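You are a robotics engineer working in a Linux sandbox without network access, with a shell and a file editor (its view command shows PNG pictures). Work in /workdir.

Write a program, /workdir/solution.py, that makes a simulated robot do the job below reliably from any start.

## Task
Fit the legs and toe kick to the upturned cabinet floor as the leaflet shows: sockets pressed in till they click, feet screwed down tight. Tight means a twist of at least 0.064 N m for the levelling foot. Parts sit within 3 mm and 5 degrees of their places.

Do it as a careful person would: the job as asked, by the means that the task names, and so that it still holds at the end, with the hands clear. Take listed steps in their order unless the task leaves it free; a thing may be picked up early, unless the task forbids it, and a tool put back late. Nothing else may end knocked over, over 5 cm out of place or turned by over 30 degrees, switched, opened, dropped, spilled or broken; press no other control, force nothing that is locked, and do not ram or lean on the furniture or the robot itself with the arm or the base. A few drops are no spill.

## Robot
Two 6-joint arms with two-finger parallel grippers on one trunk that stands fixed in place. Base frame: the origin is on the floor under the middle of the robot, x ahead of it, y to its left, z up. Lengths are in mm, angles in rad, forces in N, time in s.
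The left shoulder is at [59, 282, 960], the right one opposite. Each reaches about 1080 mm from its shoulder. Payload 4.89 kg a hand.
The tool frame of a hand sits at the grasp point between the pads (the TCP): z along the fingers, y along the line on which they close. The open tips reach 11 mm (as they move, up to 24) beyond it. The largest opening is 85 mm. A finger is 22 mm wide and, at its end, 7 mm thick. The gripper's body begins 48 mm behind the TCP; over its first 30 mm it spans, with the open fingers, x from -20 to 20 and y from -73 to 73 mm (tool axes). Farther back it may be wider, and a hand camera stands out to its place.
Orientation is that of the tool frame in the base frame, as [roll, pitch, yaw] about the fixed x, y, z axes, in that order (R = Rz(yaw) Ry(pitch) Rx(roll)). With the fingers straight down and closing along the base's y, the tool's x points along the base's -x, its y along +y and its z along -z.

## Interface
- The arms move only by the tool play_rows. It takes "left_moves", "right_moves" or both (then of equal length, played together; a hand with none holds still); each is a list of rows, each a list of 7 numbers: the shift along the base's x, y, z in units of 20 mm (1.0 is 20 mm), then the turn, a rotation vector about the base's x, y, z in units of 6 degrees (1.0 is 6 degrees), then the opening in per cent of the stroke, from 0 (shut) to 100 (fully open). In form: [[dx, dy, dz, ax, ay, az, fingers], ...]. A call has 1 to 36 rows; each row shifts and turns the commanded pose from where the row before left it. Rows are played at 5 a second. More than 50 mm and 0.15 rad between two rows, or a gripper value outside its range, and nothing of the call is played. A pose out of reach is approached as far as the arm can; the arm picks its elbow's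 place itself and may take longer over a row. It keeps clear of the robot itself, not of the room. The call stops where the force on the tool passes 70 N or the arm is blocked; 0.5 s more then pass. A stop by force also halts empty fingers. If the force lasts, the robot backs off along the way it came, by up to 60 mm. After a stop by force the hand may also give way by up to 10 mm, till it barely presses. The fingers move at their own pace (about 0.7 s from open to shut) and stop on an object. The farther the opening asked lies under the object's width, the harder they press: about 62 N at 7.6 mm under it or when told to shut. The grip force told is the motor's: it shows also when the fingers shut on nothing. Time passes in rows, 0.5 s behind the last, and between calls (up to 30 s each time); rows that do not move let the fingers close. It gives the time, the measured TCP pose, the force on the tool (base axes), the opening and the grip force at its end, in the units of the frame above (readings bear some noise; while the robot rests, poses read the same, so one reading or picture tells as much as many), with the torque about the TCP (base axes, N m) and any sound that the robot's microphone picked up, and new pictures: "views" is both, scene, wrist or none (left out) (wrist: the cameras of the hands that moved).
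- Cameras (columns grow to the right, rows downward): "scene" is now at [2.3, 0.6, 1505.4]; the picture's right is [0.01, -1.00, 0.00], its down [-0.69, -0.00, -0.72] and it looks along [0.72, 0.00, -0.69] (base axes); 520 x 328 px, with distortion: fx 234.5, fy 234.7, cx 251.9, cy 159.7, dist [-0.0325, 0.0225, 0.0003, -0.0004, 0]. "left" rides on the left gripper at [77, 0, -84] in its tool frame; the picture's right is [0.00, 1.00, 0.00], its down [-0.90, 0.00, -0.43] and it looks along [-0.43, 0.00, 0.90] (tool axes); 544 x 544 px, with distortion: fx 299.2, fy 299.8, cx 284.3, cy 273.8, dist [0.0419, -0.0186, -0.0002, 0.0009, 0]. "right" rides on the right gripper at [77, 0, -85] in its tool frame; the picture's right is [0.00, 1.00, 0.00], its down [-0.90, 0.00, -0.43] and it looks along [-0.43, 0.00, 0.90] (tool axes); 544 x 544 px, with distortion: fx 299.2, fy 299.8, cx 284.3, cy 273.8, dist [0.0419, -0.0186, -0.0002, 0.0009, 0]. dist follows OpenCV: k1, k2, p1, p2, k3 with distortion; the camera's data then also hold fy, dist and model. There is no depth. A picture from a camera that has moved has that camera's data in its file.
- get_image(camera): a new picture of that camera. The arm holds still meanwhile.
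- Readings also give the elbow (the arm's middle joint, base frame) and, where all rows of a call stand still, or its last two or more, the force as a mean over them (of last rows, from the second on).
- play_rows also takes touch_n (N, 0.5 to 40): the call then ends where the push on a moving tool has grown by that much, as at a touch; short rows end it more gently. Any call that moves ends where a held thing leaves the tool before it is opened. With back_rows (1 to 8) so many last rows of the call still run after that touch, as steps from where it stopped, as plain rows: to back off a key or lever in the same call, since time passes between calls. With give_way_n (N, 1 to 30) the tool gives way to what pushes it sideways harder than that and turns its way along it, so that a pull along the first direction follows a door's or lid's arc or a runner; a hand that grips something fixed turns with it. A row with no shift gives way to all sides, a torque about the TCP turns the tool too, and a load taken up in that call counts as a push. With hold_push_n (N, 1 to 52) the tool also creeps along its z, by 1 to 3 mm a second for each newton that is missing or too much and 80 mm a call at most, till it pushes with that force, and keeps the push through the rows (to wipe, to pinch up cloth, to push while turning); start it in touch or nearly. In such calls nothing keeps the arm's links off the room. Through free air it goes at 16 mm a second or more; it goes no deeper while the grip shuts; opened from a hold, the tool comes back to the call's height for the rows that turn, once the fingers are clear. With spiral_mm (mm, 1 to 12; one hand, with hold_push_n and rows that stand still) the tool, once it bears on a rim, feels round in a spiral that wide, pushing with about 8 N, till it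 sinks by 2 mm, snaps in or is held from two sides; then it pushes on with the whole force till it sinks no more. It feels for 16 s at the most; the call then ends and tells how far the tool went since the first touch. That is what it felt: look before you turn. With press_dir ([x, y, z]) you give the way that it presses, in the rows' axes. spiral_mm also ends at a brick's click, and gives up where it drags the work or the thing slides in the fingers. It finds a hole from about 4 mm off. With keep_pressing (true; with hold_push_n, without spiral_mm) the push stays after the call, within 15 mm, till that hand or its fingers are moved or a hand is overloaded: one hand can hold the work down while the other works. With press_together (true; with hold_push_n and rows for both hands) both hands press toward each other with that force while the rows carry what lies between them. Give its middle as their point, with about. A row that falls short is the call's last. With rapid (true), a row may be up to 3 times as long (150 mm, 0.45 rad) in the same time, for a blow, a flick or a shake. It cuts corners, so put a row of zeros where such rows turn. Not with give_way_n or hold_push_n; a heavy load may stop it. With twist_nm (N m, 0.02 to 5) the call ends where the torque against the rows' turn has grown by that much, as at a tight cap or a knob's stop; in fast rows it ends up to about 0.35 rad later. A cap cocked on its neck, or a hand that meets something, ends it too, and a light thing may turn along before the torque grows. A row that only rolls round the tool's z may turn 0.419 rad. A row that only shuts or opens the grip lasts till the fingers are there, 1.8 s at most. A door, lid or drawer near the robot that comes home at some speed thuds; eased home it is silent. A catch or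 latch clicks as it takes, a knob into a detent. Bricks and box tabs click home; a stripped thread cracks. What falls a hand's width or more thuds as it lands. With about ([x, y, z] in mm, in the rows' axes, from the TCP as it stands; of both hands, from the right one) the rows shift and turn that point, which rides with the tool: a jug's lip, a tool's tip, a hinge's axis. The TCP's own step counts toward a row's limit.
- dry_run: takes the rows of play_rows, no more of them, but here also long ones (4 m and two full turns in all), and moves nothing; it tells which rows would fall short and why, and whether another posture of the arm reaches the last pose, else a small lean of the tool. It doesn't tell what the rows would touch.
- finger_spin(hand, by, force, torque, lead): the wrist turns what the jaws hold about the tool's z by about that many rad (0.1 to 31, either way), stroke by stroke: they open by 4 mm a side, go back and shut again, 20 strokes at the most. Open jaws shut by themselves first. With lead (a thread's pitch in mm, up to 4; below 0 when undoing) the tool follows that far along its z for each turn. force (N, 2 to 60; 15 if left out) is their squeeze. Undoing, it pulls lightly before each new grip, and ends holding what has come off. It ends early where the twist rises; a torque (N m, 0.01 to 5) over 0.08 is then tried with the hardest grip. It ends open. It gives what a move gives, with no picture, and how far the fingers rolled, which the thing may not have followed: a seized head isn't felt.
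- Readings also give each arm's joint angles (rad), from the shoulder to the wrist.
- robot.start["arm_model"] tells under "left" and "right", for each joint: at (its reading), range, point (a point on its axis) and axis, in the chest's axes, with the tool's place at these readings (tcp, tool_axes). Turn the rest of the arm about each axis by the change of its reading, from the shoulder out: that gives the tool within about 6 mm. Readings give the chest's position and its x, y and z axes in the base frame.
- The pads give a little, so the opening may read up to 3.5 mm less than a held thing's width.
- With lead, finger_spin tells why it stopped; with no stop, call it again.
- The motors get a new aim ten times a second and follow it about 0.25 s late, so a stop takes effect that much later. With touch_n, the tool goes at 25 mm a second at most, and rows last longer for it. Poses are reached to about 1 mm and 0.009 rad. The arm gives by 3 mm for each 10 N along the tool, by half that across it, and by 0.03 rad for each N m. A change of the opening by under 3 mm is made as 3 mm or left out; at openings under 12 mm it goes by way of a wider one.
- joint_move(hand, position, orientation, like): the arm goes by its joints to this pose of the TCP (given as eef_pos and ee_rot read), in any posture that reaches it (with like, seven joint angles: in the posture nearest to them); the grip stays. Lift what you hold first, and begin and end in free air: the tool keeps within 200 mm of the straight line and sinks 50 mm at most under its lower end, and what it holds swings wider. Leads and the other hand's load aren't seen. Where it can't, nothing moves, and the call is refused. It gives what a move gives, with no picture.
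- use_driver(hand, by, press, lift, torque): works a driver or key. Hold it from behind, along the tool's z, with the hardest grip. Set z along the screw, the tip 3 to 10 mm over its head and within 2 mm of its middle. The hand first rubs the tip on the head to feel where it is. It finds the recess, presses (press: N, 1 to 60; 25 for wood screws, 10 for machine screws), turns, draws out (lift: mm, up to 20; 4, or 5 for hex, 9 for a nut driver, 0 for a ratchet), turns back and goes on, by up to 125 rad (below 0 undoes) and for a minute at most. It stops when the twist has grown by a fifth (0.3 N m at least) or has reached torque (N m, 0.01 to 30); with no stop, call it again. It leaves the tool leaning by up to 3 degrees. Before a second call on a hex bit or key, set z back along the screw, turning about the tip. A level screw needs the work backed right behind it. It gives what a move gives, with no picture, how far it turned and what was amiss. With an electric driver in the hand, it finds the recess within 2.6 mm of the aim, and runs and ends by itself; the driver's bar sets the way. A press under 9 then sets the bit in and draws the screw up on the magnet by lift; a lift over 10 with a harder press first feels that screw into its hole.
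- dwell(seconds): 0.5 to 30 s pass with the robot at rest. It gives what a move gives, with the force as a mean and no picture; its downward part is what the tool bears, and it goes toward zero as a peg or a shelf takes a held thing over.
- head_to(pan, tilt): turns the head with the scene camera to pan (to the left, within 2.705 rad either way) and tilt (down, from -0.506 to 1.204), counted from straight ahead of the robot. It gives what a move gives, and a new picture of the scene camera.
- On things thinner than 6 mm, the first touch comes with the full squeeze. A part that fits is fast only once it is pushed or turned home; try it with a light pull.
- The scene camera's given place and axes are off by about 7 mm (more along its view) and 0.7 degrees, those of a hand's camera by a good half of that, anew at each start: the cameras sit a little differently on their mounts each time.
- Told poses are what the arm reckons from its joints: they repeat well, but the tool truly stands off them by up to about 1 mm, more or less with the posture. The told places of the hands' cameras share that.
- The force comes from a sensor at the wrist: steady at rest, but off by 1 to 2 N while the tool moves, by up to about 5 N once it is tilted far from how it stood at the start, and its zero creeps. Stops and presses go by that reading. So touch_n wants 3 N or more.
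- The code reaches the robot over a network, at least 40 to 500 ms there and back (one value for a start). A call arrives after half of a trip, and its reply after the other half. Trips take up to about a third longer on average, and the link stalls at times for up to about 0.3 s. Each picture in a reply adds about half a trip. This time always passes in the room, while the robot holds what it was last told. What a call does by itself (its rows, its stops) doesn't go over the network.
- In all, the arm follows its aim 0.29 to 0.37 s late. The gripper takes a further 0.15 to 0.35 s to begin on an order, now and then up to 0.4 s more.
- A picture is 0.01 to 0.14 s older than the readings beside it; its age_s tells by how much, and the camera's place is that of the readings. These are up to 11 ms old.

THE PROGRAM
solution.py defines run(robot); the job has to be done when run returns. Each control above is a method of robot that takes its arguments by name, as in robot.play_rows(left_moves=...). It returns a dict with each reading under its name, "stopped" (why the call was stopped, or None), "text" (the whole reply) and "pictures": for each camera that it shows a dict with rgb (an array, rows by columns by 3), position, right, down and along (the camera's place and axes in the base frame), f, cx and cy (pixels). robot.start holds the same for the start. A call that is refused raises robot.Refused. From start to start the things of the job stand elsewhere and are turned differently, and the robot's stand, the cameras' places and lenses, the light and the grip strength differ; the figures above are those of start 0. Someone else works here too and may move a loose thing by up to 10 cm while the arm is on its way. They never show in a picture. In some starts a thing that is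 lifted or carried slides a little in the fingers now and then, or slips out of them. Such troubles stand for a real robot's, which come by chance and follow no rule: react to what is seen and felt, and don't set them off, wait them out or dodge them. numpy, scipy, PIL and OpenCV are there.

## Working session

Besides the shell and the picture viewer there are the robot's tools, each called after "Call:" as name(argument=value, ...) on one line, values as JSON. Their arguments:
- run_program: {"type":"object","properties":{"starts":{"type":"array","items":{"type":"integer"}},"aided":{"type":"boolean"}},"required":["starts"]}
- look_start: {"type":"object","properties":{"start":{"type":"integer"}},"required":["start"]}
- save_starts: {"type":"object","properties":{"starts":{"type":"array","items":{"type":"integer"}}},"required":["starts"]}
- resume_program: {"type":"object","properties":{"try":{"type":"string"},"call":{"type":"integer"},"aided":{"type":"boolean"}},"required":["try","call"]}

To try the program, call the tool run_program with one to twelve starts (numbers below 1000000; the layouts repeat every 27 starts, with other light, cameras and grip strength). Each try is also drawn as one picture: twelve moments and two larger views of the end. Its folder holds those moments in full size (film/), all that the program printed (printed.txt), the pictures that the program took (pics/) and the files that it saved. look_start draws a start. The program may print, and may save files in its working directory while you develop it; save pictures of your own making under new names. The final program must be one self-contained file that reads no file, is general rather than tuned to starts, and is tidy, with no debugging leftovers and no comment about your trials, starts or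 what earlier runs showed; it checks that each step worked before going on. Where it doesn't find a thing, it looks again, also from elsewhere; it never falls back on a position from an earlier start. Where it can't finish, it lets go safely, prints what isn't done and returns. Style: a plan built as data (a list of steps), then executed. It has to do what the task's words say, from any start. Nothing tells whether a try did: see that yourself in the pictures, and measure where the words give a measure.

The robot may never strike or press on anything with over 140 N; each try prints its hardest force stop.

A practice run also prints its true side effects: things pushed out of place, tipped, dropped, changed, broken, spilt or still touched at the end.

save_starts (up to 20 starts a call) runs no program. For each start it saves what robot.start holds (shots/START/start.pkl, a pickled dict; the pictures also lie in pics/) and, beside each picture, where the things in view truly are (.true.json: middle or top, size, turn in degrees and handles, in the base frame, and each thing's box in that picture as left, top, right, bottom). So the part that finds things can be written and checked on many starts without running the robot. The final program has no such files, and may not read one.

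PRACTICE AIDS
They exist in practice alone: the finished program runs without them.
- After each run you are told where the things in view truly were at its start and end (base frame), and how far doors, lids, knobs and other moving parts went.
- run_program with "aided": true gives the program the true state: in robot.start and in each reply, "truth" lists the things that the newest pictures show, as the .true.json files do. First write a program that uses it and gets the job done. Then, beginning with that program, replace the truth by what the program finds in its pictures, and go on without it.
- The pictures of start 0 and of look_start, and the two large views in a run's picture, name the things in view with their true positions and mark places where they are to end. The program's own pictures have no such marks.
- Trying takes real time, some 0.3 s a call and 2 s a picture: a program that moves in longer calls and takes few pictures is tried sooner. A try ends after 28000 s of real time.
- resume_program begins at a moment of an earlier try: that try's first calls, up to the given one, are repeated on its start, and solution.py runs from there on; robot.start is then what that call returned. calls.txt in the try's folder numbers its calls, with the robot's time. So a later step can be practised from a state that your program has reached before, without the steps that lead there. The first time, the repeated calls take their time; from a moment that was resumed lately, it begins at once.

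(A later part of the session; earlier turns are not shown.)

```bash
cd /workdir && wc -l src/* && cat src/00_head.py src/10_geometry.py src/15_parts.py
```

```text
   31 src/00_head.py
  150 src/10_geometry.py
  131 src/15_parts.py
  224 src/20_vision.py
  178 src/25_search.py
  127 src/30_arm.py
  344 src/40_plan.py
  512 src/50_job.py
 1697 total
"""Fits sockets, legs, clips, feet and the toe kick to the upturned cabinet floor.

The hand cameras find every part by fitting its shape to the edges in their pictures. Each part is then
gripped in a way that suits both where it lies and where it goes, measured again in the hand, put in by
feel, and checked. Lengths are in mm, angles in rad, forces in N; a pose is a 4 x 4 matrix.
"""
import copy
import itertools
import math
from dataclasses import dataclass
from functools import cached_property, lru_cache

import cv2
import numpy as np
from scipy import ndimage
from scipy.optimize import least_squares
from scipy.spatial.transform import Rotation

DEG = math.pi / 180
X, Y, Z = np.eye(3)
TABLE_TOP, MAT_TOP, PANEL_TOP = 740.0, 750.0, 768.0


class Setback(Exception):
    """An action did not come off. The step may be tried again, after a look around the point, if one is given."""

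    def __init__(self, what, point=None):
        super().__init__(what)
        self.point = point


# ---------------------------------------------------------------- poses

def length(v):
    return np.linalg.norm(v, axis=-1)


def unit(v):
    return v / np.maximum(length(v), 1e-12)[..., None]


def angle_between(a, b):
    return np.arctan2(length(np.cross(a, b)), (a * b).sum(-1))


def frame(axes=np.eye(3), origin=(0, 0, 0)):
    """Pose, or stack of poses, with these axes (as columns) and this origin."""
    axes, origin = np.asarray(axes, float), np.asarray(origin, float)
    pose = np.zeros(np.broadcast_shapes(axes.shape[:-2], origin.shape[:-1]) + (4, 4))
    pose[..., :3, :3], pose[..., :3, 3], pose[..., 3, 3] = axes, origin, 1
    return pose


def shift(by):
    return frame(origin=by)


def turn(axis, angle=1.0, about=(0, 0, 0)):
    """Turn by the rotation vector axis * angle about a point."""
    vector = np.asarray(angle)[..., None] * axis
    axes = Rotation.from_rotvec(vector.reshape(-1, 3)).as_matrix().reshape(vector.shape + (3,))
    return frame(axes, about - axes @ np.asarray(about, float))


def inverse(pose):
    return np.linalg.inv(pose)


def carried(pose, points):
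    """Points given in a pose's frame, expressed in the outer frame."""
    return points @ np.swapaxes(pose[..., :3, :3], -1, -2) + pose[..., None, :3, 3]


def place_of(pose):
    return pose[..., :3, 3]


def axis_of(pose):
    return pose[..., :3, 2]


def yaw_of(pose):
    return math.atan2(pose[1, 0] - pose[0, 1], pose[0, 0] + pose[1, 1])


def turn_between(a, b):
    """Rotation vector that takes the axes of a to those of b."""
    return Rotation.from_matrix(b[..., :3, :3] @ np.swapaxes(a[..., :3, :3], -1, -2)).as_rotvec()


def swing(a, b):
    """Shortest turn that takes direction a to direction b."""
    return turn(unit(np.cross(a, b) + 1e-9 * X), angle_between(a, b))


def wrapped(angle, period=2 * math.pi):
    return (angle + period / 2) % period - period / 2


# ---------------------------------------------------------------- shapes

def circle(radius, z, x=0.0, y=0.0, count=24):
    a = np.arange(count) * 2 * math.pi / count
    return np.c_[x + radius * np.cos(a), y + radius * np.sin(a), np.full(count, z)]


def hexagon(across, z, count=24):
    """Hexagon with two flats facing along y, drawn with as many points as a circle."""
    a = np.arange(count) * 2 * math.pi / count
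    points = circle(across / 2, z, count=count)
    points[:, :2] /= np.cos(wrapped(a - math.pi / 2, math.pi / 3))[:, None]
    return points


def rectangle(x0, x1, y0, y1, z):
    return np.array([[x0, y0, z], [x1, y0, z], [x1, y1, z], [x0, y1, z]], float)


def loft(*outlines):
    """Closed solid through a row of outlines."""
    ends = [np.broadcast_to(outline.mean(0), outline.shape) for outline in (outlines[0], outlines[-1])]
    return np.array([ends[0], *outlines, ends[1]])


def box(x0, x1, y0, y1, z0, z1):
    return loft(rectangle(x0, x1, y0, y1, z0), rectangle(x0, x1, y0, y1, z1))


def rod(radius, z0, z1, x=0.0, y=0.0, count=24):
    return loft(circle(radius, z0, x, y, count), circle(radius, z1, x, y, count))


def lathed(*profile):
    return loft(*(circle(radius, z) for radius, z in profile))


class Mesh:
    """Faces of some solids, and points along those edges that can show in a picture."""

    def __init__(self, solids, spacing=2.0):
        quads, edges, sides, first = [], [], [], 0
        for solid in solids:
            beside = np.roll(solid, -1, 1)
            quads.append(np.stack([solid[:-1], beside[:-1], beside[1:], solid[1:]], 2).reshape(-1, 4, 3))
            face = first + np.arange(len(quads[-1])).reshape(len(solid) - 1, -1)
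            first += face.size
            for ends, axis in ((solid[1:], 1), (beside[:-1], 0)):
                edges.append(np.stack([solid[:-1], ends], 2).reshape(-1, 2, 3))
                sides.append(np.c_[np.roll(face, 1, axis).ravel(), face.ravel()])
        quads, edges, sides = np.vstack(quads), np.vstack(edges), np.vstack(sides)
        self.normals = unit(np.cross(quads[:, 2] - quads[:, 0], quads[:, 3] - quads[:, 1]))
        self.levels = (self.normals * quads.mean(1)).sum(1)
        self.fences = np.cross(self.normals[:, None], np.roll(quads, -1, 1) - quads)
        self.fence_levels = (self.fences * quads).sum(2)
        run = edges[:, 1] - edges[:, 0]
        flatness = (self.normals[sides[:, 0]] * self.normals[sides[:, 1]]).sum(1)
        counts = np.where((length(run) > 0.3) & (flatness < 0.9999), np.ceil(length(run) / spacing), 0)
        edge = np.repeat(np.arange(len(edges)), counts.astype(int))
        along = np.concatenate([(np.arange(count) + 0.5) / count for count in counts if count])
        self.points = edges[edge, 0] + run[edge] * along[:, None]
        self.tangents, self.sides = unit(run[edge]), sides[edge]
        self.creases = np.select([flatness < 0.55, flatness < 0.85], [0.8, 0.3])[edge]

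    def hides(self, eye, points):
        facing = self.normals @ eye > self.levels
        normals, fences, rays = self.normals[facing], self.fences[facing], points - eye
        reach = (self.levels[facing] - normals @ eye) / np.minimum(rays @ normals.T, -1e-9)
        ray, face = np.nonzero(reach < 1 - 0.5 / length(rays)[:, None])
        hits = eye + rays[ray] * reach[ray, face, None]
        inside = np.einsum('ijk,ik->ij', fences[face], hits) >= self.fence_levels[facing][face] - 1e-6
        return np.bincount(ray[inside.all(1)], minlength=len(points)) > 0

    def shown(self, eye):
        """Points, directions and weights (1 on an outline) of the edges seen from a point of the mesh's frame."""
        facing = (self.normals @ eye > self.levels)[self.sides]
        weights = np.where(facing[:, 0] != facing[:, 1], 1.0, self.creases * facing[:, 0])
        index = np.flatnonzero(weights)
        index = index[~self.hides(eye, self.points[index])]
        return self.points[index], self.tangents[index], weights[index]


def skin(solids, spacing):
    """Points spread over the surfaces of some solids."""
    points = []
    for solid in solids:
        for low, high in zip(solid, solid[1:]):
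            rise = np.linspace(0, 1, math.ceil(length(high - low).max() / spacing) + 1)[:, None, None]
            rings = low + rise * (high - low)
            run = np.roll(rings, -1, 1) - rings
            for part in np.linspace(0, 1, math.ceil(length(run).max() / spacing) + 1)[:-1]:
                points.append((rings + part * run).reshape(-1, 3))
    points = np.vstack(points)
    return points[np.unique((points / (0.6 * spacing)).round(), axis=0, return_index=True)[1]]


def block(x0, x1, y0, y1, z0, z1, corner=0.0):
    """Box with rounded upright edges, as middle, half sizes and corner radius."""
    return [(x0 + x1) / 2, (y0 + y1) / 2, (z0 + z1) / 2, (x1 - x0) / 2, (y1 - y0) / 2, (z1 - z0) / 2, corner]


def drum(radius, z0, z1):
    return block(-radius, radius, -radius, radius, z0, z1, radius)


@dataclass(eq=False)
class Kind:
    """A kind of thing. Its frame has the axes of the panel when the thing is fitted."""
    name: str
    solids: list            # what it looks like
    blocks: list            # what the hand has to keep clear of
    symmetry: int = 1       # turns about z that leave it alike; 0 if it is round

    @cached_property
    def mesh(self):
        return Mesh(self.solids, spacing=max(2.0, self.size / 35))

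    @cached_property
    def cloud(self):
        return skin(self.solids, max(8.0, self.size / 10))

    @cached_property
    def corners(self):
        return np.vstack([solid.reshape(-1, 3) for solid in self.solids])

    @cached_property
    def middle(self):
        return (self.corners.min(0) + self.corners.max(0)) / 2

    @cached_property
    def size(self):
        return length(self.corners - self.middle).max()


STATIONS = {'front left': (-20, 105), 'front right': (-20, -105), 'rear left': (95, 105), 'rear right': (95, -105)}
PEG_HOLES = [(x, y + aside) for x, y in STATIONS.values() for aside in (-16, 16)]

PANEL = Kind('panel',
             [box(-135, 135, -150, 150, -18, 0)] + [rod(5, -1, 0.01, x, y, 12) for x, y in PEG_HOLES],
             [block(-135, 135, -150, 150, -18, 0)])
SOCKET = Kind('socket',
              [box(-23.4, 23.4, -29.5, 29.5, 0.2, 5.2),
               loft(circle(19.3, 5.2), circle(19.3, 30), hexagon(24.4, 30), hexagon(33, 29)),
               rod(4.5, -10, 0, 0, -16, 8), rod(4.5, -10, 0, 0, 16, 8)],
              [block(-24, 24, -30, 30, 0, 5), drum(20, 5, 30), block(-5, 5, -21, 21, -10, 0, 5)], symmetry=2)
LEG = Kind('leg',
           [loft(hexagon(23.8, 0.8), hexagon(23.8, 19.7)), lathed((16, 19.7), (16, 67.3), (15.2, 69.3)),
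            lathed((12.8, 69.3), (12.8, 82.1), (11.2, 84.7))],
           [drum(14, 0, 19.5), drum(16, 19.5, 69), drum(13, 69, 85)], symmetry=6)
CLIP = Kind('clip',
            [np.array([circle(16.5, 0), circle(21.1, 0), circle(21.1, 13.8), circle(16.5, 13.8), circle(16.5, 0)]),
             box(-30.7, -18.6, -11, 11, 0, 7.3),
             loft(rectangle(-35.3, -30.7, -11.1, 11.1, 0), rectangle(-35.3, -30.7, -11.1, 11.1, 23.7),
                  rectangle(-34.1, -32.1, -6.1, 6.1, 34))],
            [drum(21, 0, 14), block(-31, -18, -11, 11, 0, 7.5), block(-35.5, -30.5, -11, 11, 0, 34)])
FOOT = Kind('foot',
            [lathed((18.6, 0), (19.5, 4), (19.5, 29.2)), lathed((25, 29.2), (25, 34.3), (23.6, 36))],
            [drum(20, 0, 29), drum(25, 29, 36)], symmetry=0)
BOARD = Kind('toe kick',
             [box(-8, 8, -150, 150, 0, 103), box(8, 16.3, -119.5, -90, 40.5, 62.5), box(8, 16.3, 90, 119.5, 40.5, 62.5)],
             [block(-8, 8, -150, 150, 0, 103), block(8, 16, -120, -90, 40, 63), block(8, 16, 90, 120, 40, 63)])
LEAFLET = Kind('leaflet',
               [loft(*(rectangle(0, depth, -210, 210, z) for depth, z in ((5, 0), (170, 93), (5, 297))))],
               [block(-2, 170, -212, 212, -5, 305)])
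RESTS = ([(x - 3, x + 3, 193, 352, -18, -8) for x in (-132, -98, -42, -8)] + [(35, 150, -345, -205, -18, -6)]
         + [(x - 15, x + 15, y, y + 11, -18, 4) for x in (-60, 60) for y in (385, 414)])
TABLE = Kind('table',
             [box(*rest) for rest in RESTS],
             [block(*rest) for rest in RESTS] + [block(-175, 175, -440, 440, -28, -18), block(-300, 600, -700, 700, -128, -28)])


@dataclass(eq=False)
class Thing:
    kind: Kind
    pose: np.ndarray
    merit: float = 1.0      # how well the pictures bear it out

    @property
    def middle(self):
        return carried(self.pose, self.kind.middle[None])[0]


def finger_tip(width):
    """How far the finger tips reach beyond the TCP at this opening."""
    return math.sqrt(57.15 ** 2 - (width / 2 - 5) ** 2) - 32.7


@lru_cache(maxsize=None)
def gripper(width):
    """The fingers, their links and the palm, in the tool's frame."""
    tip, gap = finger_tip(width), width / 2
    solids = [box(-20, 20, -42, 42, -100, -48)]
    for side in (1, -1):
        for sections in ([(11, gap, gap + 14, tip - 38), (11, gap, gap + 12, tip - 14), (11, gap, gap + 7.5, tip)],
                         [(20, 6, 70, -75), (20, gap + 9, gap + 33, tip - 45), (14, gap + 4, gap + 19, tip - 32)]):
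            solids.append(loft(*(rectangle(-x, x, *sorted((side * y0, side * y1)), z) for x, y0, y1, z in sections)))
    return Kind('gripper', solids, [])


@lru_cache(maxsize=None)
def hand_balls(width):
    """Balls (x, y, z, radius) that cover the hand, its camera and its cable plug, in the tool's frame."""
    tip, gap = finger_tip(width), width / 2
    half = [(x, gap + y, tip - back, 2) for x in (-9, 0, 9)
            for y, back in ((2, 2), (5.5, 2), (2, 10), (9, 10), (2, 20), (11, 20), (2, 32))]
    half += [(x, y, z, radius) for x in (-7, 7)
             for y, z, radius in ((gap + 13, tip - 32, 8), (gap + 22, tip - 46, 13), (gap / 2 + 40, tip / 2 - 58, 15),
                                  (55, -72, 17), (26, -66, 21))]
    half += [(72, 8, -99, 24), (88, 8, -99, 24), (-40, 8, -92, 22), (-40, 8, -108, 22)]
    middle = [(0, 0, -68, 22), (0, 0, -118, 45), (0, 0, -155, 45), (0, 0, -195, 48)]
    return np.vstack([half, np.multiply(half, (1, -1, 1, 1)), middle])
```

```bash
cd /workdir && cat src/40_plan.py
```

```text
# ---------------------------------------------------------------- grips

PLAY = 12.0         # how much wider than a part the fingers open
SQUEEZE = 9.0       # how far under its width they are told to close
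STANDOFF = 70.0     # how far back along the fingers the hand stands before and after a grip


@dataclass
class Hold:
    """Two opposite faces by which a part can be gripped, in the part's frame."""
    width: float
    point: tuple            # midway between the faces
    depth: float            # how far the finger tips pass that point
    floor: float            # the tips stay above this
    azimuths: range         # of the closing line, in degrees from y
    leans: range            # of the fingers about that line, in degrees from straight down
    cost: float = 0.0

    def tool(self, azimuth, lean):
        x, y, z = self.point
        z = max(z, self.floor + self.depth * math.cos(lean) + 11 * abs(math.sin(lean)))
        return shift([x, y, z]) @ turn(Z, azimuth) @ turn(Y, lean) @ frame(DOWN) @ shift((self.depth - finger_tip(self.width)) * Z)


ALL_ROUND, ENDWAYS, SIDEWAYS = range(0, 360, 20), range(90, 360, 180), range(0, 360, 180)
FROM_ABOVE, FROM_BELOW = range(-120, 121, 10), range(120, 241, 10)
HOLDS = {
    SOCKET: [Hold(36, (0, 0, 17), 10, 7.5, range(0, 360, 60), FROM_ABOVE),
             Hold(41.6, (0, 0, 17), 10, 7.5, range(30, 360, 60), FROM_ABOVE, 0.8),
             Hold(48, (0, 0, 2.5), 8, -99, ENDWAYS, FROM_BELOW), Hold(60, (0, 0, 2.5), 8, -99, SIDEWAYS, FROM_BELOW)],
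    LEG: [Hold(32, (0, 0, 46), 8, 25, ALL_ROUND, FROM_ABOVE),
          Hold(32, (0, 0, 28), 6, -99, SIDEWAYS, range(80, 281, 10), 0.3),
          Hold(25.5, (0, 0, 7), 5, -99, SIDEWAYS, range(80, 281, 10), 2.0)],
    CLIP: [Hold(42, (0, 0, 7), 5, 2.8, range(0, 360, 15), FROM_ABOVE),
           Hold(42, (0, 0, 7), 5, -99, range(0, 360, 15), FROM_BELOW),
           Hold(56.4, (-7.1, 0, 7), 5, 2.8, ENDWAYS, FROM_ABOVE, 1.0),
           Hold(22.2, (-33, 0, 15), 6, 4, SIDEWAYS, FROM_ABOVE, 1.5)],
    FOOT: [Hold(49.5, (0, 0, 32), 10, 8, ALL_ROUND, FROM_ABOVE), Hold(38, (0, 0, 13), 8, -99, ALL_ROUND, FROM_BELOW)],
    BOARD: [Hold(16, (0, 0, 56), 17, 0, ENDWAYS, range(-20, 21, 10)), Hold(16, (0, 0, 80), 17, 0, ENDWAYS, range(-40, 41, 10), 2.0)],
}
TILTS_AT_REST = {SOCKET: (0, 98, -98), LEG: (0, -90), CLIP: (0, -90), FOOT: (0, -77)}
ROUND_GRIPPED = (LEG, FOOT)


def gaps(points, radii, things, most=30.0):
    """Distance of each ball from the nearest of some things, up to a most; below zero where they meet."""
    shape, radii = points.shape[:-1], np.broadcast_to(radii, points.shape[:-1]).ravel()
    points, nearest = points.reshape(-1, 3), np.full(radii.shape, most)
    for thing in things:
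        local, blocks = carried(inverse(thing.pose), points), np.array(thing.kind.blocks)
        low, high = (blocks[:, :3] - blocks[:, 3:6]).min(0), (blocks[:, :3] + blocks[:, 3:6]).max(0)
        index = np.flatnonzero(np.maximum(low - local, local - high).max(1, initial=-np.inf) < radii + most)
        for *shape_, corner in blocks if len(index) else ():
            out = abs(local[index] - shape_[:3]) - shape_[3:]
            side = out[:, :2] + corner
            side = np.hypot(*np.maximum(side, 0).T) + np.minimum(np.maximum(*side.T), 0) - corner
            gap = np.hypot(np.maximum(side, 0), np.maximum(out[:, 2], 0)) + np.minimum(np.maximum(side, out[:, 2]), 0)
            nearest[index] = np.minimum(nearest[index], gap - radii[index])
    return nearest.reshape(shape)


def clearance(arm, tools, width, things, held=None):
    """How near the hand, the wrist and a held part come to some things at each tool pose."""
    balls, joints = hand_balls(round(min(width, OPEN))), arm.posture(tools).joints
    if held:
        balls = np.vstack([balls, np.pad(carried(held.pose, held.kind.cloud), ((0, 0), (0, 1)))])
    points = np.concatenate([carried(tools, balls[:, :3]), joints], -2)
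    return gaps(points, np.r_[balls[:, 3], np.full(joints.shape[-2], 60)], things).min(-1)


def backed(tool, by=STANDOFF):
    return tool @ shift(-by * Z)


def standoff(kind):
    return STANDOFF + 25 * (kind is BOARD)


@lru_cache(maxsize=None)
def grips_of(kind):
    """Tool poses in a part's frame, widths and costs of all the ways to grip it."""
    found = []
    for hold in HOLDS[kind]:
        tools = np.array([hold.tool(azimuth * DEG, lean * DEG) for azimuth in hold.azimuths for lean in hold.leans])
        room = np.inf
        for extra, back in ((5, 0), (PLAY, 0), (PLAY, 12), (PLAY, 25)):
            balls = hand_balls(round(hold.width + extra))
            room = np.minimum(room, gaps(carried(backed(tools, back), balls[:, :3]), balls[:, 3], [Thing(kind, np.eye(4))]).min(1))
        found += [(tool, hold.width, hold.cost) for tool in tools[room > 0]]
    return tuple(map(np.array, zip(*found)))


def gripping_frame(part):
    """A part's pose; for one that is round to the fingers and lies tilted, spun so that its y is level."""
    if part.kind in ROUND_GRIPPED and abs(part.pose[2, 2]) < 0.995:
        return part.pose @ turn(Z, math.atan2(part.pose[2, 1], part.pose[2, 0]))
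    return part.pose


def stance(arm, tools, widths, things, rise=35.0):
    """The cost of gripping or letting go at each tool pose, with room to come in and to lift; inf if there is none."""
    posture, lean = arm.posture(tools), angle_between(axis_of(tools), -Z)
    cost = ((lean / (30 * DEG)) ** 2 + 15 / np.maximum(posture.spare, 1)
            + 0.6 * (posture.roll / (150 * DEG)) ** 2 + 0.3 * (posture.bend / (40 * DEG)) ** 2)
    possible = (posture.possible() & (lean < 64 * DEG)
                & arm.posture(shift(rise * Z) @ tools).possible() & arm.posture(backed(tools)).possible())
    cost[~possible] = np.inf
    for width, (extra, back) in itertools.product(np.unique(widths), ((PLAY, 0), (0, 0), (PLAY, 20), (PLAY, 45), (PLAY, STANDOFF))):
        index = np.isfinite(cost) & (widths == width)
        room = clearance(arm, backed(tools[index], back), width + extra, things)
        cost[index] += np.where(room > 1, 1.5 / np.maximum(room, 1), np.inf)
    return cost


# ---------------------------------------------------------------- what is where

@dataclass(frozen=True)
class Seat:
    """Where and how a kind of part goes in, over its station on the panel."""
    height: float           # of the part's origin when it is in
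    entry: float            # how much higher it starts to go in
    rim: float              # height of the opening that takes it
    entered: float = 3.0    # it is home when it bears no more than this too high; a socket has to snap
    pushes: tuple = (10,)   # the forces that help it in, one after the other
    support: Kind = None    # the part that has this opening
    ahead: float = 0.0      # how far in front of it the part waits


SEATS = {SOCKET: Seat(0, 17, 0, pushes=(22, 42, 52)),
         LEG: Seat(10.5, 27, 30, 4, support=SOCKET),
         CLIP: Seat(30, 73, 95, 4, pushes=(10, 10, 10), support=LEG),
         FOOT: Seat(89, 15, 95, support=LEG),
         BOARD: Seat(0.5, 37, 64, pushes=(6,), ahead=6)}
REST = Seat(0, 12, 0)           # for a part that is only put down
PLACES = {**STATIONS, 'front': (-64, 0)}
SPARE_SPOTS = [(-90, 0), (-95, 80), (-95, -80), (30, 0)]
LANE = shift([-120, 0, 0])      # where the toe kick passes the front legs, and where it can be put down
THREAD = 6 * math.pi            # the turn that screws a foot down
LEAD = 3 / (2 * math.pi)        # how far it sinks for each radian


class Bench:
    """The things on the table. A part that is in a hand is not among them."""

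    def __init__(self):
        self.panel = None
        self.fixtures = []
        self.loose = []
        self.fitted = {}        # (kind, place): thing
        self.unexplained = []   # points where something lies that was not recognised

    def things(self, *but):
        return [thing for thing in (self.panel, *self.fixtures, *self.loose, *self.fitted.values()) if thing and thing not in but]

    def greys(self):
        return [thing for thing in self.things() if thing.kind not in (PANEL, TABLE)]

    def local(self, pose):
        return inverse(self.panel.pose) @ pose

    def on_panel(self, part):
        return (abs(self.local(shift(part.middle))[:2, 3]) < (150, 165)).all()

    def onto_table(self, points):
        """The nearest points within that part of the table where parts can lie."""
        return np.clip(points, *place_of(self.fixtures[0].pose) + [[-230, -570, -30], [420, 570, 300]])

    def move_panel(self, pose):
        move = pose @ inverse(self.panel.pose)
        for thing in (self.panel, *self.fitted.values()):
            thing.pose = move @ thing.pose

    def track(self, views, held=()):
        """Follows the panel, which is loose on its mat, and what is fitted to it; tells whether the pictures agree."""
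        self.move_panel(shift([*self.panel.pose[:2, 3], PANEL_TOP]) @ turn(Z, yaw_of(self.panel.pose)))
        sockets, others = [thing for thing in self.fitted.values() if thing.kind is SOCKET], [*self.things(), *held]
        self.move_panel(fitted(self.panel, views, [4, 4, 0.5, 0.1 * DEG, 0.1 * DEG, 2 * DEG], others,
                               (10, 7, 4, 2.5, 1.5), riders=sockets))
        merit, edges = agreement(self.panel, views, others)
        return merit > THERE or edges < 25

    def take_stock(self, views, low, high):
        """Brings the loose parts up to date with some pictures, and looks for more in a region."""
        for part in list(self.loose):
            if seen := best_views(views, part.middle, self.things(part)):
                again = settled(part.kind, part.pose, seen, self.things(part), rough=())
                if again.merit < SURE or length(again.middle - part.middle) > 8:
                    self.loose.remove(part)
        if not any(thing.kind is BOARD for thing in self.things()):
            board = spot_board(views, low, high, self.greys())
            self.loose += [board] * int(board.merit > SURE)
        for lump in grey_lumps(views, [*low[:2], TABLE_TOP + 3], [*high[:2], TABLE_TOP + 120], self.greys()):
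            lump = lump[grey_votes(views, lump, self.greys()) >= 2]
            if len(lump) > 250 and lump[:, 2].min() < PANEL_TOP + 25:
                part = identify(lump, (SOCKET, LEG, CLIP, FOOT), views, self.things())
                if part and part.merit > SURE:
                    self.loose.append(part)
                else:
                    self.unexplained.append(lump.mean(0))

    def rests(self, kind, but=None):
        """Poses in the panel's frame in which a part can be put down there for the time being."""
        if kind is BOARD:
            return LANE[None]
        others = [thing for thing in self.things(but) if thing.kind not in (PANEL, TABLE)]
        spots = np.c_[SPARE_SPOTS, np.full(len(SPARE_SPOTS), 15)]
        spot = spots[gaps(carried(self.panel.pose, spots), 0, others, 70.0).argmax()]
        poses = []
        for tilt, yaw in itertools.product(TILTS_AT_REST[kind], range(0, 360, 30)):
            pose = turn(Z, yaw * DEG) @ turn(Y, tilt * DEG) @ shift(-kind.middle)
            pose = shift([*spot[:2], -carried(pose, kind.corners)[:, 2].min()]) @ pose
            if gaps(carried(self.panel.pose @ pose, kind.cloud), 0, others).min() > 8:
                poses.append(pose)
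        return np.reshape(poses, (-1, 4, 4))


def seat_of(kind, place):
    return shift([*PLACES[place], SEATS[kind].height])


# ---------------------------------------------------------------- planning

REGRIP_COST = 3.0
MARGIN = 18.0


@dataclass
class Transfer:
    """One carry of a part: to its seat, or to a rest from which it can be gripped better."""
    cost: float
    arm: Arm
    part: Thing
    tool: np.ndarray
    width: float
    rest: np.ndarray = None


def plan_transfer(arms, bench, parts, seat):
    """The first carry on the cheapest way to bring one of some parts to a seat."""
    kind = parts[0].kind
    grips, widths, grip_costs = grips_of(kind)
    others = bench.things(*parts) if len(parts) == 1 else bench.things()

    def costs(arm, poses, things, **options):
        return stance(arm, poses[..., None, :, :] @ grips, widths, things, **options)

    def first_carry(onward, rests=None):
        transfers = []
        for (arm, part), start in starts.items():
            totals = start + onward[arm]
            rest, grip = np.unravel_index(totals.argmin(), totals.shape)
            transfers.append(Transfer(totals.min(), arm, part, gripping_frame(part) @ grips[grip], widths[grip],
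                                      None if rests is None else rests[rest]))
        return min(transfers, key=lambda transfer: transfer.cost)

    starts = {(arm, part): costs(arm, gripping_frame(part), bench.things(part)) + grip_costs + 6 * max(0.65 - part.merit, 0)
              for arm in arms for part in parts}
    goals = twins(kind, bench.panel.pose @ seat)[:, None] @ turn(Z, np.array([-25, 0, 25] if kind is LEG else [0]) * DEG)
    ends = {arm: costs(arm, goals, others, rise=SEATS[kind].entry).mean(1).min(0, keepdims=True) for arm in arms}
    direct, rests = first_carry(ends), bench.rests(kind, parts[0])
    if direct.cost < REGRIP_COST + 3 or not len(rests):
        return direct
    stops = {arm: costs(arm, bench.panel.pose @ rests, others) for arm in arms}
    onward = ends
    for _ in range(3):
        remaining = np.min([(stops[arm] + grip_costs + onward[arm]).min(1) for arm in arms], 0)
        by_rest = {arm: stops[arm] + REGRIP_COST + remaining[:, None] for arm in arms}
        onward = {arm: np.minimum(ends[arm], by_rest[arm].min(0)) for arm in arms}
    return min(direct, first_carry(by_rest, rests), key=lambda transfer: transfer.cost)


def route(arm, goal, width, bench):
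    """The stops on the shortest of some ways to a pose that keeps clear of everything."""
    def over(pose, level, back):
        return shift(max(level - pose[2, 3], 0) * Z + back * unit((arm.base - place_of(pose)) * [1, 1, 0])) @ pose

    things, ends = bench.things(), np.array([arm.pose, goal])
    needed = min(MARGIN, clearance(arm, ends, width, things, arm.held).min() - 1.5)
    line = np.linspace(*place_of(ends)[:, :2], 12)
    tops = [carried(part.pose, part.kind.corners)[:, 2].max() for part in bench.loose
            if part.kind is not BOARD and length(line - part.middle[:2]).min() < 150]
    below = carried(arm.held.pose, arm.held.kind.corners) if arm.held else np.array([24 * Z])
    cruise = max(tops, default=0) + 12 + (ends[:, 2, 3] - carried(ends, below)[..., 2].min(1)).max()
    ways = [[goal]] if length(line[0] - line[-1]) < 110 or cruise < ends[:, 2, 3].min() else []
    if arm.held and arm.held.kind is BOARD:
        lane = bench.panel.pose[:3, 1]
        ways.append([over(arm.pose, goal[2, 3], 0), shift(lane * (lane @ place_of(arm.pose - goal))) @ goal, goal])
    ways += [[over(arm.pose, level, first), over(goal, level, second), goal]
             for level in np.arange(max(cruise, ends[:, 2, 3].min()), 1100, 25)
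             for first, second in ((0, 0), (0, 60), (60, 0), (60, 60), (140, 140))]
    for stops in ways:
        probe = arm.through(stops, step=14)
        if arm.posture(probe).possible(spare=4).all() and clearance(arm, probe, width, things, arm.held).min() > needed:
            return stops
    raise Setback(f'the {arm.name} hand has no clear way')


def vantage(arm, tool, point, bench, but=None):
    """A pose near a tool pose from which the camera sees a point past the fingers and what they hold."""
    offsets = np.array(list(itertools.product((-60, -30, 0, 30, 60), (-60, -30, 0, 30, 60), (15, 45, 80))))
    poses, things = shift(offsets) @ tool, bench.things(but)
    usable = arm.posture(poses).possible() & (clearance(arm, poses, arm.width, bench.things(), arm.held) > 12)
    if not usable.any():
        raise Setback(f'the {arm.name} hand has no room to look')
    merits = []
    for pose, offset in zip(poses[usable], offsets[usable]):
        view = arm.view.imagined(pose)
        steepness = unit(view.eye - point)[2]
        merits.append(view.sight(point, things + ([arm.load(pose)] if arm.held else [])) * steepness - length(offset) / 2000)
    return poses[usable][np.argmax(merits)]


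@dataclass
class Strokes:
    """A way to turn a foot: the tool swings about the foot's axis, clockwise from the first angle to the last."""
    arm: Arm
    grip: np.ndarray        # the tool's pose from the foot's origin at angle 0
    first: float
    last: float
    entry: float            # the angle at which the hand comes and leaves
    step: float             # the most that a row may turn


def plan_strokes(arms, foot, things):
    """The strokes with which a foot is screwed down soonest."""
    hold, angles = HOLDS[FOOT][0], np.arange(0, 720, 5) * DEG
    plans = []
    for arm, lean in itertools.product(arms, np.arange(-35, 36, 5) * DEG):
        grip = hold.tool(0, lean)
        tools = shift(place_of(foot.pose)) @ turn(Z, angles) @ grip
        free = (arm.posture(tools).possible(spare=15, roll=ROLL_LIMIT - 8 * DEG)
                & (clearance(arm, tools, hold.width + PLAY + 4, things) > 6))
        entries = stance(arm, tools, np.full(len(tools), hold.width), things, 0)
        step = ROLL_STEP if lean == 0 else TURN_STEP
        for run, in ndimage.find_objects(ndimage.label(free)[0]):
            span, entry = np.ptp(angles[run]), np.argmin(entries[run] - 0.5 * angles[run])
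            if span > 0.5 and np.isfinite(entries[run][entry]):
                strokes = Strokes(arm, grip, angles[run][-1], angles[run][0], angles[run][entry], step)
                plans.append((0.4 / step + 3 / span + 2 * abs(lean) + length(foot.middle - arm.base) / 1000, strokes))
    if not plans:
        raise Setback('no hand has room to turn the foot')
    return min(plans, key=lambda plan: plan[0])[1]
```

```bash
cd /workdir && sed -n 1,270p src/50_job.py
```

```text
# ---------------------------------------------------------------- the job

RESTING = np.array([4, 4, 0.3, 1.5 * DEG, 1.5 * DEG, 10 * DEG])     # how far off a part may be that lies loose
SEATED = np.array([1, 1, 2, 0.7 * DEG, 0.7 * DEG, 10 * DEG])         # and one that is in its seat
WHOLE_VIEW = np.array([-70, 0, 180])        # where the hand stands, from a long part's middle, to see both its ends
BOARD_WEIGHT = 3.6
TIGHT = 0.15        # N m; the twist to which a foot is screwed down


class Job:
    def __init__(self, robot):
        self.robot = robot
        self.arms = self.left, self.right = Arm(robot, 'left'), Arm(robot, 'right')
        self.bench = Bench()
        self.overviews = {}
        self.unscrewed = dict.fromkeys(STATIONS, THREAD)
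        self.attempt = 0

    def carry_out(self, step):
        setback = None
        for self.attempt in range(8):
            try:
                if setback:
                    self.recover(setback)
                step.action(self, *step.arguments)
                return True
            except (Setback, self.robot.Refused) as error:
                setback = error
        print(f'Gave up: {setback}.')
        return False

    def recover(self, setback):
        """Empties the hands, and looks again where things are not as they were thought to be."""
        for arm in self.arms:
            if arm.held:
                self.put_down(arm, self.bench.rests(arm.held.kind))
        if getattr(setback, 'point', None) is not None:
            self.look_around(setback.point)

    def withdraw(self):
        """Sets down what is still held and takes both hands clear."""
        for arm in sorted(self.arms, key=lambda arm: -arm.pose[0, 3]):
            try:
                if arm.held:
                    self.put_down(arm, self.bench.rests(arm.held.kind))
                self.drive(arm, arm.parking())
            except (Setback, self.robot.Refused):
                if arm.held:
                    arm.play(arm.through([shift(-250 * Z) @ arm.pose], step=4), touch_n=4)
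                    arm.play(opening=arm.width + PLAY, rest=1)
                arm.play(arm.through([backed(arm.pose, 100)]))

    # ------------------------------------------------------------ moving

    def drive(self, arm, goal, opening=None, look=False):
        if look or not arm.at(goal, 1):
            stops = route(arm, goal, max(arm.width, opening or 0), self.bench)
            if arm.held and arm.held.kind is BOARD:
                self.carry_board(arm, stops)
                stops = [goal]
            arm.play(arm.through(stops, GENTLE if arm.held else BRISK), opening, rest=int(not look), look=look)
            self.check_grip(arm)
            if not arm.at(goal):
                arm.play(arm.through([shift(25 * Z) @ arm.pose]))
                raise Setback(f'the {arm.name} hand was stopped on its way', place_of(arm.pose))

    def travel(self, arm, goal, opening=None, look=False):
        """The same, with the other arm out of the way."""
        other = self.left if arm is self.right else self.right
        if not other.at(other.parking(), 30):
            self.drive(other, other.parking())
        self.drive(arm, goal, opening, look)

    def carry_board(self, arm, stops):
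        """Moves the toe kick in short steps, and feels at each that it hangs freely on the fingers."""
        def hanging():
            load = arm.force - arm.empty
            return not arm.stopped and load[2] < -BOARD_WEIGHT / 2 and length(load[:2]) < 2.5 and abs(arm.torque[2]) < 0.3

        before = arm.pose
        for pose in arm.through(stops, step=30):
            if hanging():
                before = arm.pose
                arm.play(arm.through([pose]), rest=2, touch_n=5)
                self.check_grip(arm)
        if not hanging():
            arm.play(arm.through([before], step=10))
            self.grip_deeper(arm)
            raise Setback('the toe kick has slid down in the fingers')

    def grip_deeper(self, arm):
        """Stands the toe kick on what is under it, lowers the loosened fingers until the palm meets it, and lifts it again."""
        start, width = arm.pose, HOLDS[BOARD][0].width
        arm.unloaded = arm.empty
        for opening in (width - SQUEEZE, width + 6):
            arm.play(opening=opening, rest=1)
            arm.play(arm.through([shift(-60 * Z) @ arm.pose], step=3), touch_n=5)
            arm.relax()
        arm.play(arm.through([shift(8 * Z) @ arm.pose]), rest=1)
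        arm.empty = arm.force
        arm.play(opening=width - SQUEEZE, rest=3)
        arm.play(arm.through([start], step=10), look=True)
        self.check_grip(arm)
        self.gauge(arm)

    def check_grip(self, arm):
        if arm.held and not arm.gripping():
            lost, arm.held = arm.load(), None
            arm.play(arm.through([backed(arm.pose, 40)]))
            raise Setback(f'a {lost.kind.name} slipped out of the fingers', lost.middle)

    def nearer_arm(self, point):
        return self.left if point[1] > self.bench.panel.pose[1, 3] else self.right

    # ------------------------------------------------------------ looking

    def look_from(self, arm, point, yaw=0.0):
        """A picture with the fingers down at a point, or as near to it as the hand may go."""
        for back in range(0, 400, 30):
            pose = arm.pointing_down(point + back * unit((arm.base - point) * [1, 1, 0]), yaw)
            if (pose[2, 2] < -0.85 and arm.posture(pose).possible()
                    and clearance(arm, pose, OPEN, self.bench.things(), arm.held) > MARGIN):
                break
        self.travel(arm, pose, None if arm.held else OPEN, look=True)
        return arm.view

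    def follow_panel(self, arm, views=None):
        """Keeps track of the panel in the arm's newest pictures, and finds it anew if it has gone too far for that."""
        bench = self.bench
        if not bench.track(views or [arm.view], [arm.load()] if arm.held else []):
            views = [self.look_from(arm, place_of(bench.panel.pose) + [-110, y, 240]) for y in (90, -90)]
            bench.move_panel(spot_panel(views))
            bench.track(views)
            raise Setback('the panel has moved', bench.panel.middle)

    def find_panel(self, name):
        """Finds the panel, and from it how this hand's camera sits on its mount."""
        arm = getattr(self, name)
        x, y = ((690, 20), (620, 130), (720, -90))[self.attempt % 3]
        views = [self.look_from(arm, np.array([x, arm.side * y, 975]))]
        panel = spot_panel(views)
        views += [self.look_from(arm, place_of(panel) + [x, arm.side * y, z], arm.side * yaw * DEG)
                  for x, y, z, yaw in ((-60, 20, 182, 90), (-10, 100, 182, -90), (-20, 110, 132, -20))]
        mount, pose = calibrated(views, panel)
        if agreement(Thing(PANEL, pose), views)[0] < SURE:
            raise Setback('the panel is not in sight')
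        arm.mount, arm.wood, self.overviews[arm] = mount, wood_level(views, Thing(PANEL, pose)), views[2:]
        self.bench.panel, self.bench.fixtures = Thing(PANEL, pose), [Thing(TABLE, pose)]

    def look_over_side(self, name):
        arm = getattr(self, name)
        self.overviews[arm] += [self.look_from(arm, place_of(self.bench.panel.pose) + [x, arm.side * y, 192])
                                for x, y in ((-110, 480), (10, 490), (130, 480), (120, 270), (10, 250), (-110, 250))]

    def list_parts(self):
        bench = self.bench
        bench.fixtures.append(spot_leaflet(sum(self.overviews.values(), []), bench.panel.pose))
        for arm in self.arms:
            corners = place_of(bench.panel.pose) + [[-230, arm.side * 140, 0], [350, arm.side * 570, 0]]
            bench.take_stock(self.overviews.pop(arm), corners.min(0), corners.max(0))

    def look_around(self, point):
        """Takes stock anew within a hand's length or two of a point."""
        arm, point = self.nearer_arm(point), self.bench.onto_table(point)
        views = [self.look_from(arm, np.array([point[0] + x, point[1] + y, 965]))
                 for x, y in ((-60, -70), (-60, 70), (70, 70), (70, -70))]
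        self.follow_panel(arm, views)
        self.bench.take_stock(views, *self.bench.onto_table([point - 200, point + 200]))

    def spare_parts(self, kind):
        """The loose parts of a kind, searching the table if none is known; one that lies on the panel goes first."""
        bench = self.bench
        points = bench.unexplained[::-1] + [place_of(bench.panel.pose) + [x, y, 0]
                                            for y in (0, 260, -260, 480, -480) for x in (-90, 150)]
        while not (parts := [part for part in bench.loose if part.kind is kind]):
            if not points:
                raise Setback(f'no {kind.name} is in sight')
            self.look_around(points[0])
            points = [point for point in points if length((point - points[0])[:2]) > 90]
        return [part for part in parts if bench.on_panel(part)][:1] or parts

    def behold(self, arm, part, slack=RESTING):
        """Measures a part anew in the arm's newest picture; gives the move that takes it there."""
        seen = max((settled(part.kind, part.pose, [arm.view], self.bench.things(part), slack, **search)
                    for search in ({}, {'rough': (), 'fine': (8, 6, 4, 3, 2, 1.5)})), key=lambda thing: thing.merit)
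        if seen.merit < THERE:
            raise Setback(f'a {part.kind.name} is not where it was', part.middle)
        if angle_between(axis_of(seen.pose), Z) < 2.5 * DEG:
            seen.pose = shift(seen.middle) @ swing(axis_of(seen.pose), Z) @ shift(-seen.middle) @ seen.pose
        before, part.pose = part.pose, seen.pose
        spin = yaw_of(inverse(before) @ part.pose) if part.kind in ROUND_GRIPPED else 0.0
        return part.pose @ turn(Z, -spin) @ inverse(before)

    def behold_whole(self, arm, part):
        """The same from far enough off to see both ends of a long part."""
        self.look_from(arm, part.middle + WHOLE_VIEW)
        return self.behold(arm, part)

    def check_neighbours(self, arm, part):
        for other in self.bench.loose:
            others = self.bench.things(other)
            if other is not part and length(other.middle - part.middle) < 130 and arm.view.sight(other.middle, others) > 0.6:
                if settled(other.kind, other.pose, [arm.view], others, RESTING).merit < 0.7 * THERE:
                    raise Setback(f'a {other.kind.name} is not where it was', other.middle)

    def gauge(self, arm):
        """Measures in the arm's newest picture how the held part sits in the fingers; tells whether it could."""
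        seen = gauged(arm.load(), arm.view, self.bench.things())
        if seen.merit > HELD:
            arm.held.pose = inverse(arm.pose) @ seen.pose
        return seen.merit > HELD

    # ------------------------------------------------------------ handling

    def grip(self, arm, part, tool, width):
        """Takes a last look at a part, feels in along the fingers and closes them; gives the part's pose in the hand."""
        if part.kind is BOARD:
            tool = self.behold_whole(arm, part) @ tool
        back = standoff(part.kind)
        self.travel(arm, backed(tool, back), width + PLAY, look=True)
        tool = self.behold(arm, part) @ tool
        self.check_neighbours(arm, part)
        if clearance(arm, tool, width + PLAY, self.bench.things(part)) < -1:
            raise Setback(f'there is no room to grip the {part.kind.name} this way')
        arm.play(arm.through([backed(tool, back - 20)]), rest=1)
        arm.unloaded = arm.empty = arm.force
        if not arm.play(arm.line(backed(tool, back - 20), tool, step=4.5), touch_n=5):
            short = length(place_of(tool - arm.pose))
            arm.play(arm.through([backed(arm.pose, 2 if short < 4 else back)]))
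            if short >= 4:
                raise Setback(f'the fingers met something on their way to a {part.kind.name}', part.middle)
        arm.play(opening=width - SQUEEZE, rest=3)
        if not arm.gripping() or arm.width > width + 7:
            self.open_and_leave(arm, part.kind, width)
            raise Setback(f'the fingers did not close on the {part.kind.name}', part.middle)
        return inverse(tool @ shift(place_of(inverse(tool) @ arm.pose) * [1, 0, 1])) @ part.pose

    def open_and_leave(self, arm, kind, width):
        arm.play(opening=max(width + PLAY, arm.width + 6), rest=1)
        arm.play(arm.through([backed(arm.pose, standoff(kind))], step=25), look=True)

    def comes_free(self, arm):
        """Lifts the held part a little; if the panel would come with it, goes back down."""
        start = arm.pose
        arm.play(arm.through([shift(14 * Z) @ start], step=5), rest=1)
        self.check_grip(arm)
        fast = arm.unloaded[2] - arm.force[2] > (9 if arm.held.kind is BOARD else 4.5)
        if fast:
            arm.play(arm.through([start], step=5))
        return not fast

    def pick_up(self, transfer):
        arm, part = transfer.arm, transfer.part
        arm.held = Thing(part.kind, self.grip(arm, part, transfer.tool, transfer.width))
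        self.bench.loose.remove(part)
        start, lifts = arm.pose, shift(np.arange(25, 111, 5)[:, None] * Z)
        low = ((gaps(carried(lifts @ part.pose, part.kind.cloud), 0, self.bench.things()).min(1) < 10)[:-1]
               & arm.posture(lifts @ start).possible()[1:])
        if not self.comes_free(arm):
            self.let_go(arm, self.bench.local(part.pose), RESTING)
            raise Setback(f'the {part.kind.name} is held fast', part.middle)
        arm.play(arm.through([lifts[np.argmin(np.r_[low, False])] @ start], step=10))
        self.check_grip(arm)

    def aim(self, arm, targets, entry):
        """The best of the tool poses that put the held part at one of some poses in the panel's frame."""
        tools = self.bench.panel.pose @ targets @ inverse(arm.held.pose)
        costs = stance(arm, tools, np.full(len(tools), round(arm.width)), self.bench.things(), entry)
        if not np.isfinite(costs).any():
            raise Setback(f'the {arm.held.kind.name} cannot be set down as it is held')
```

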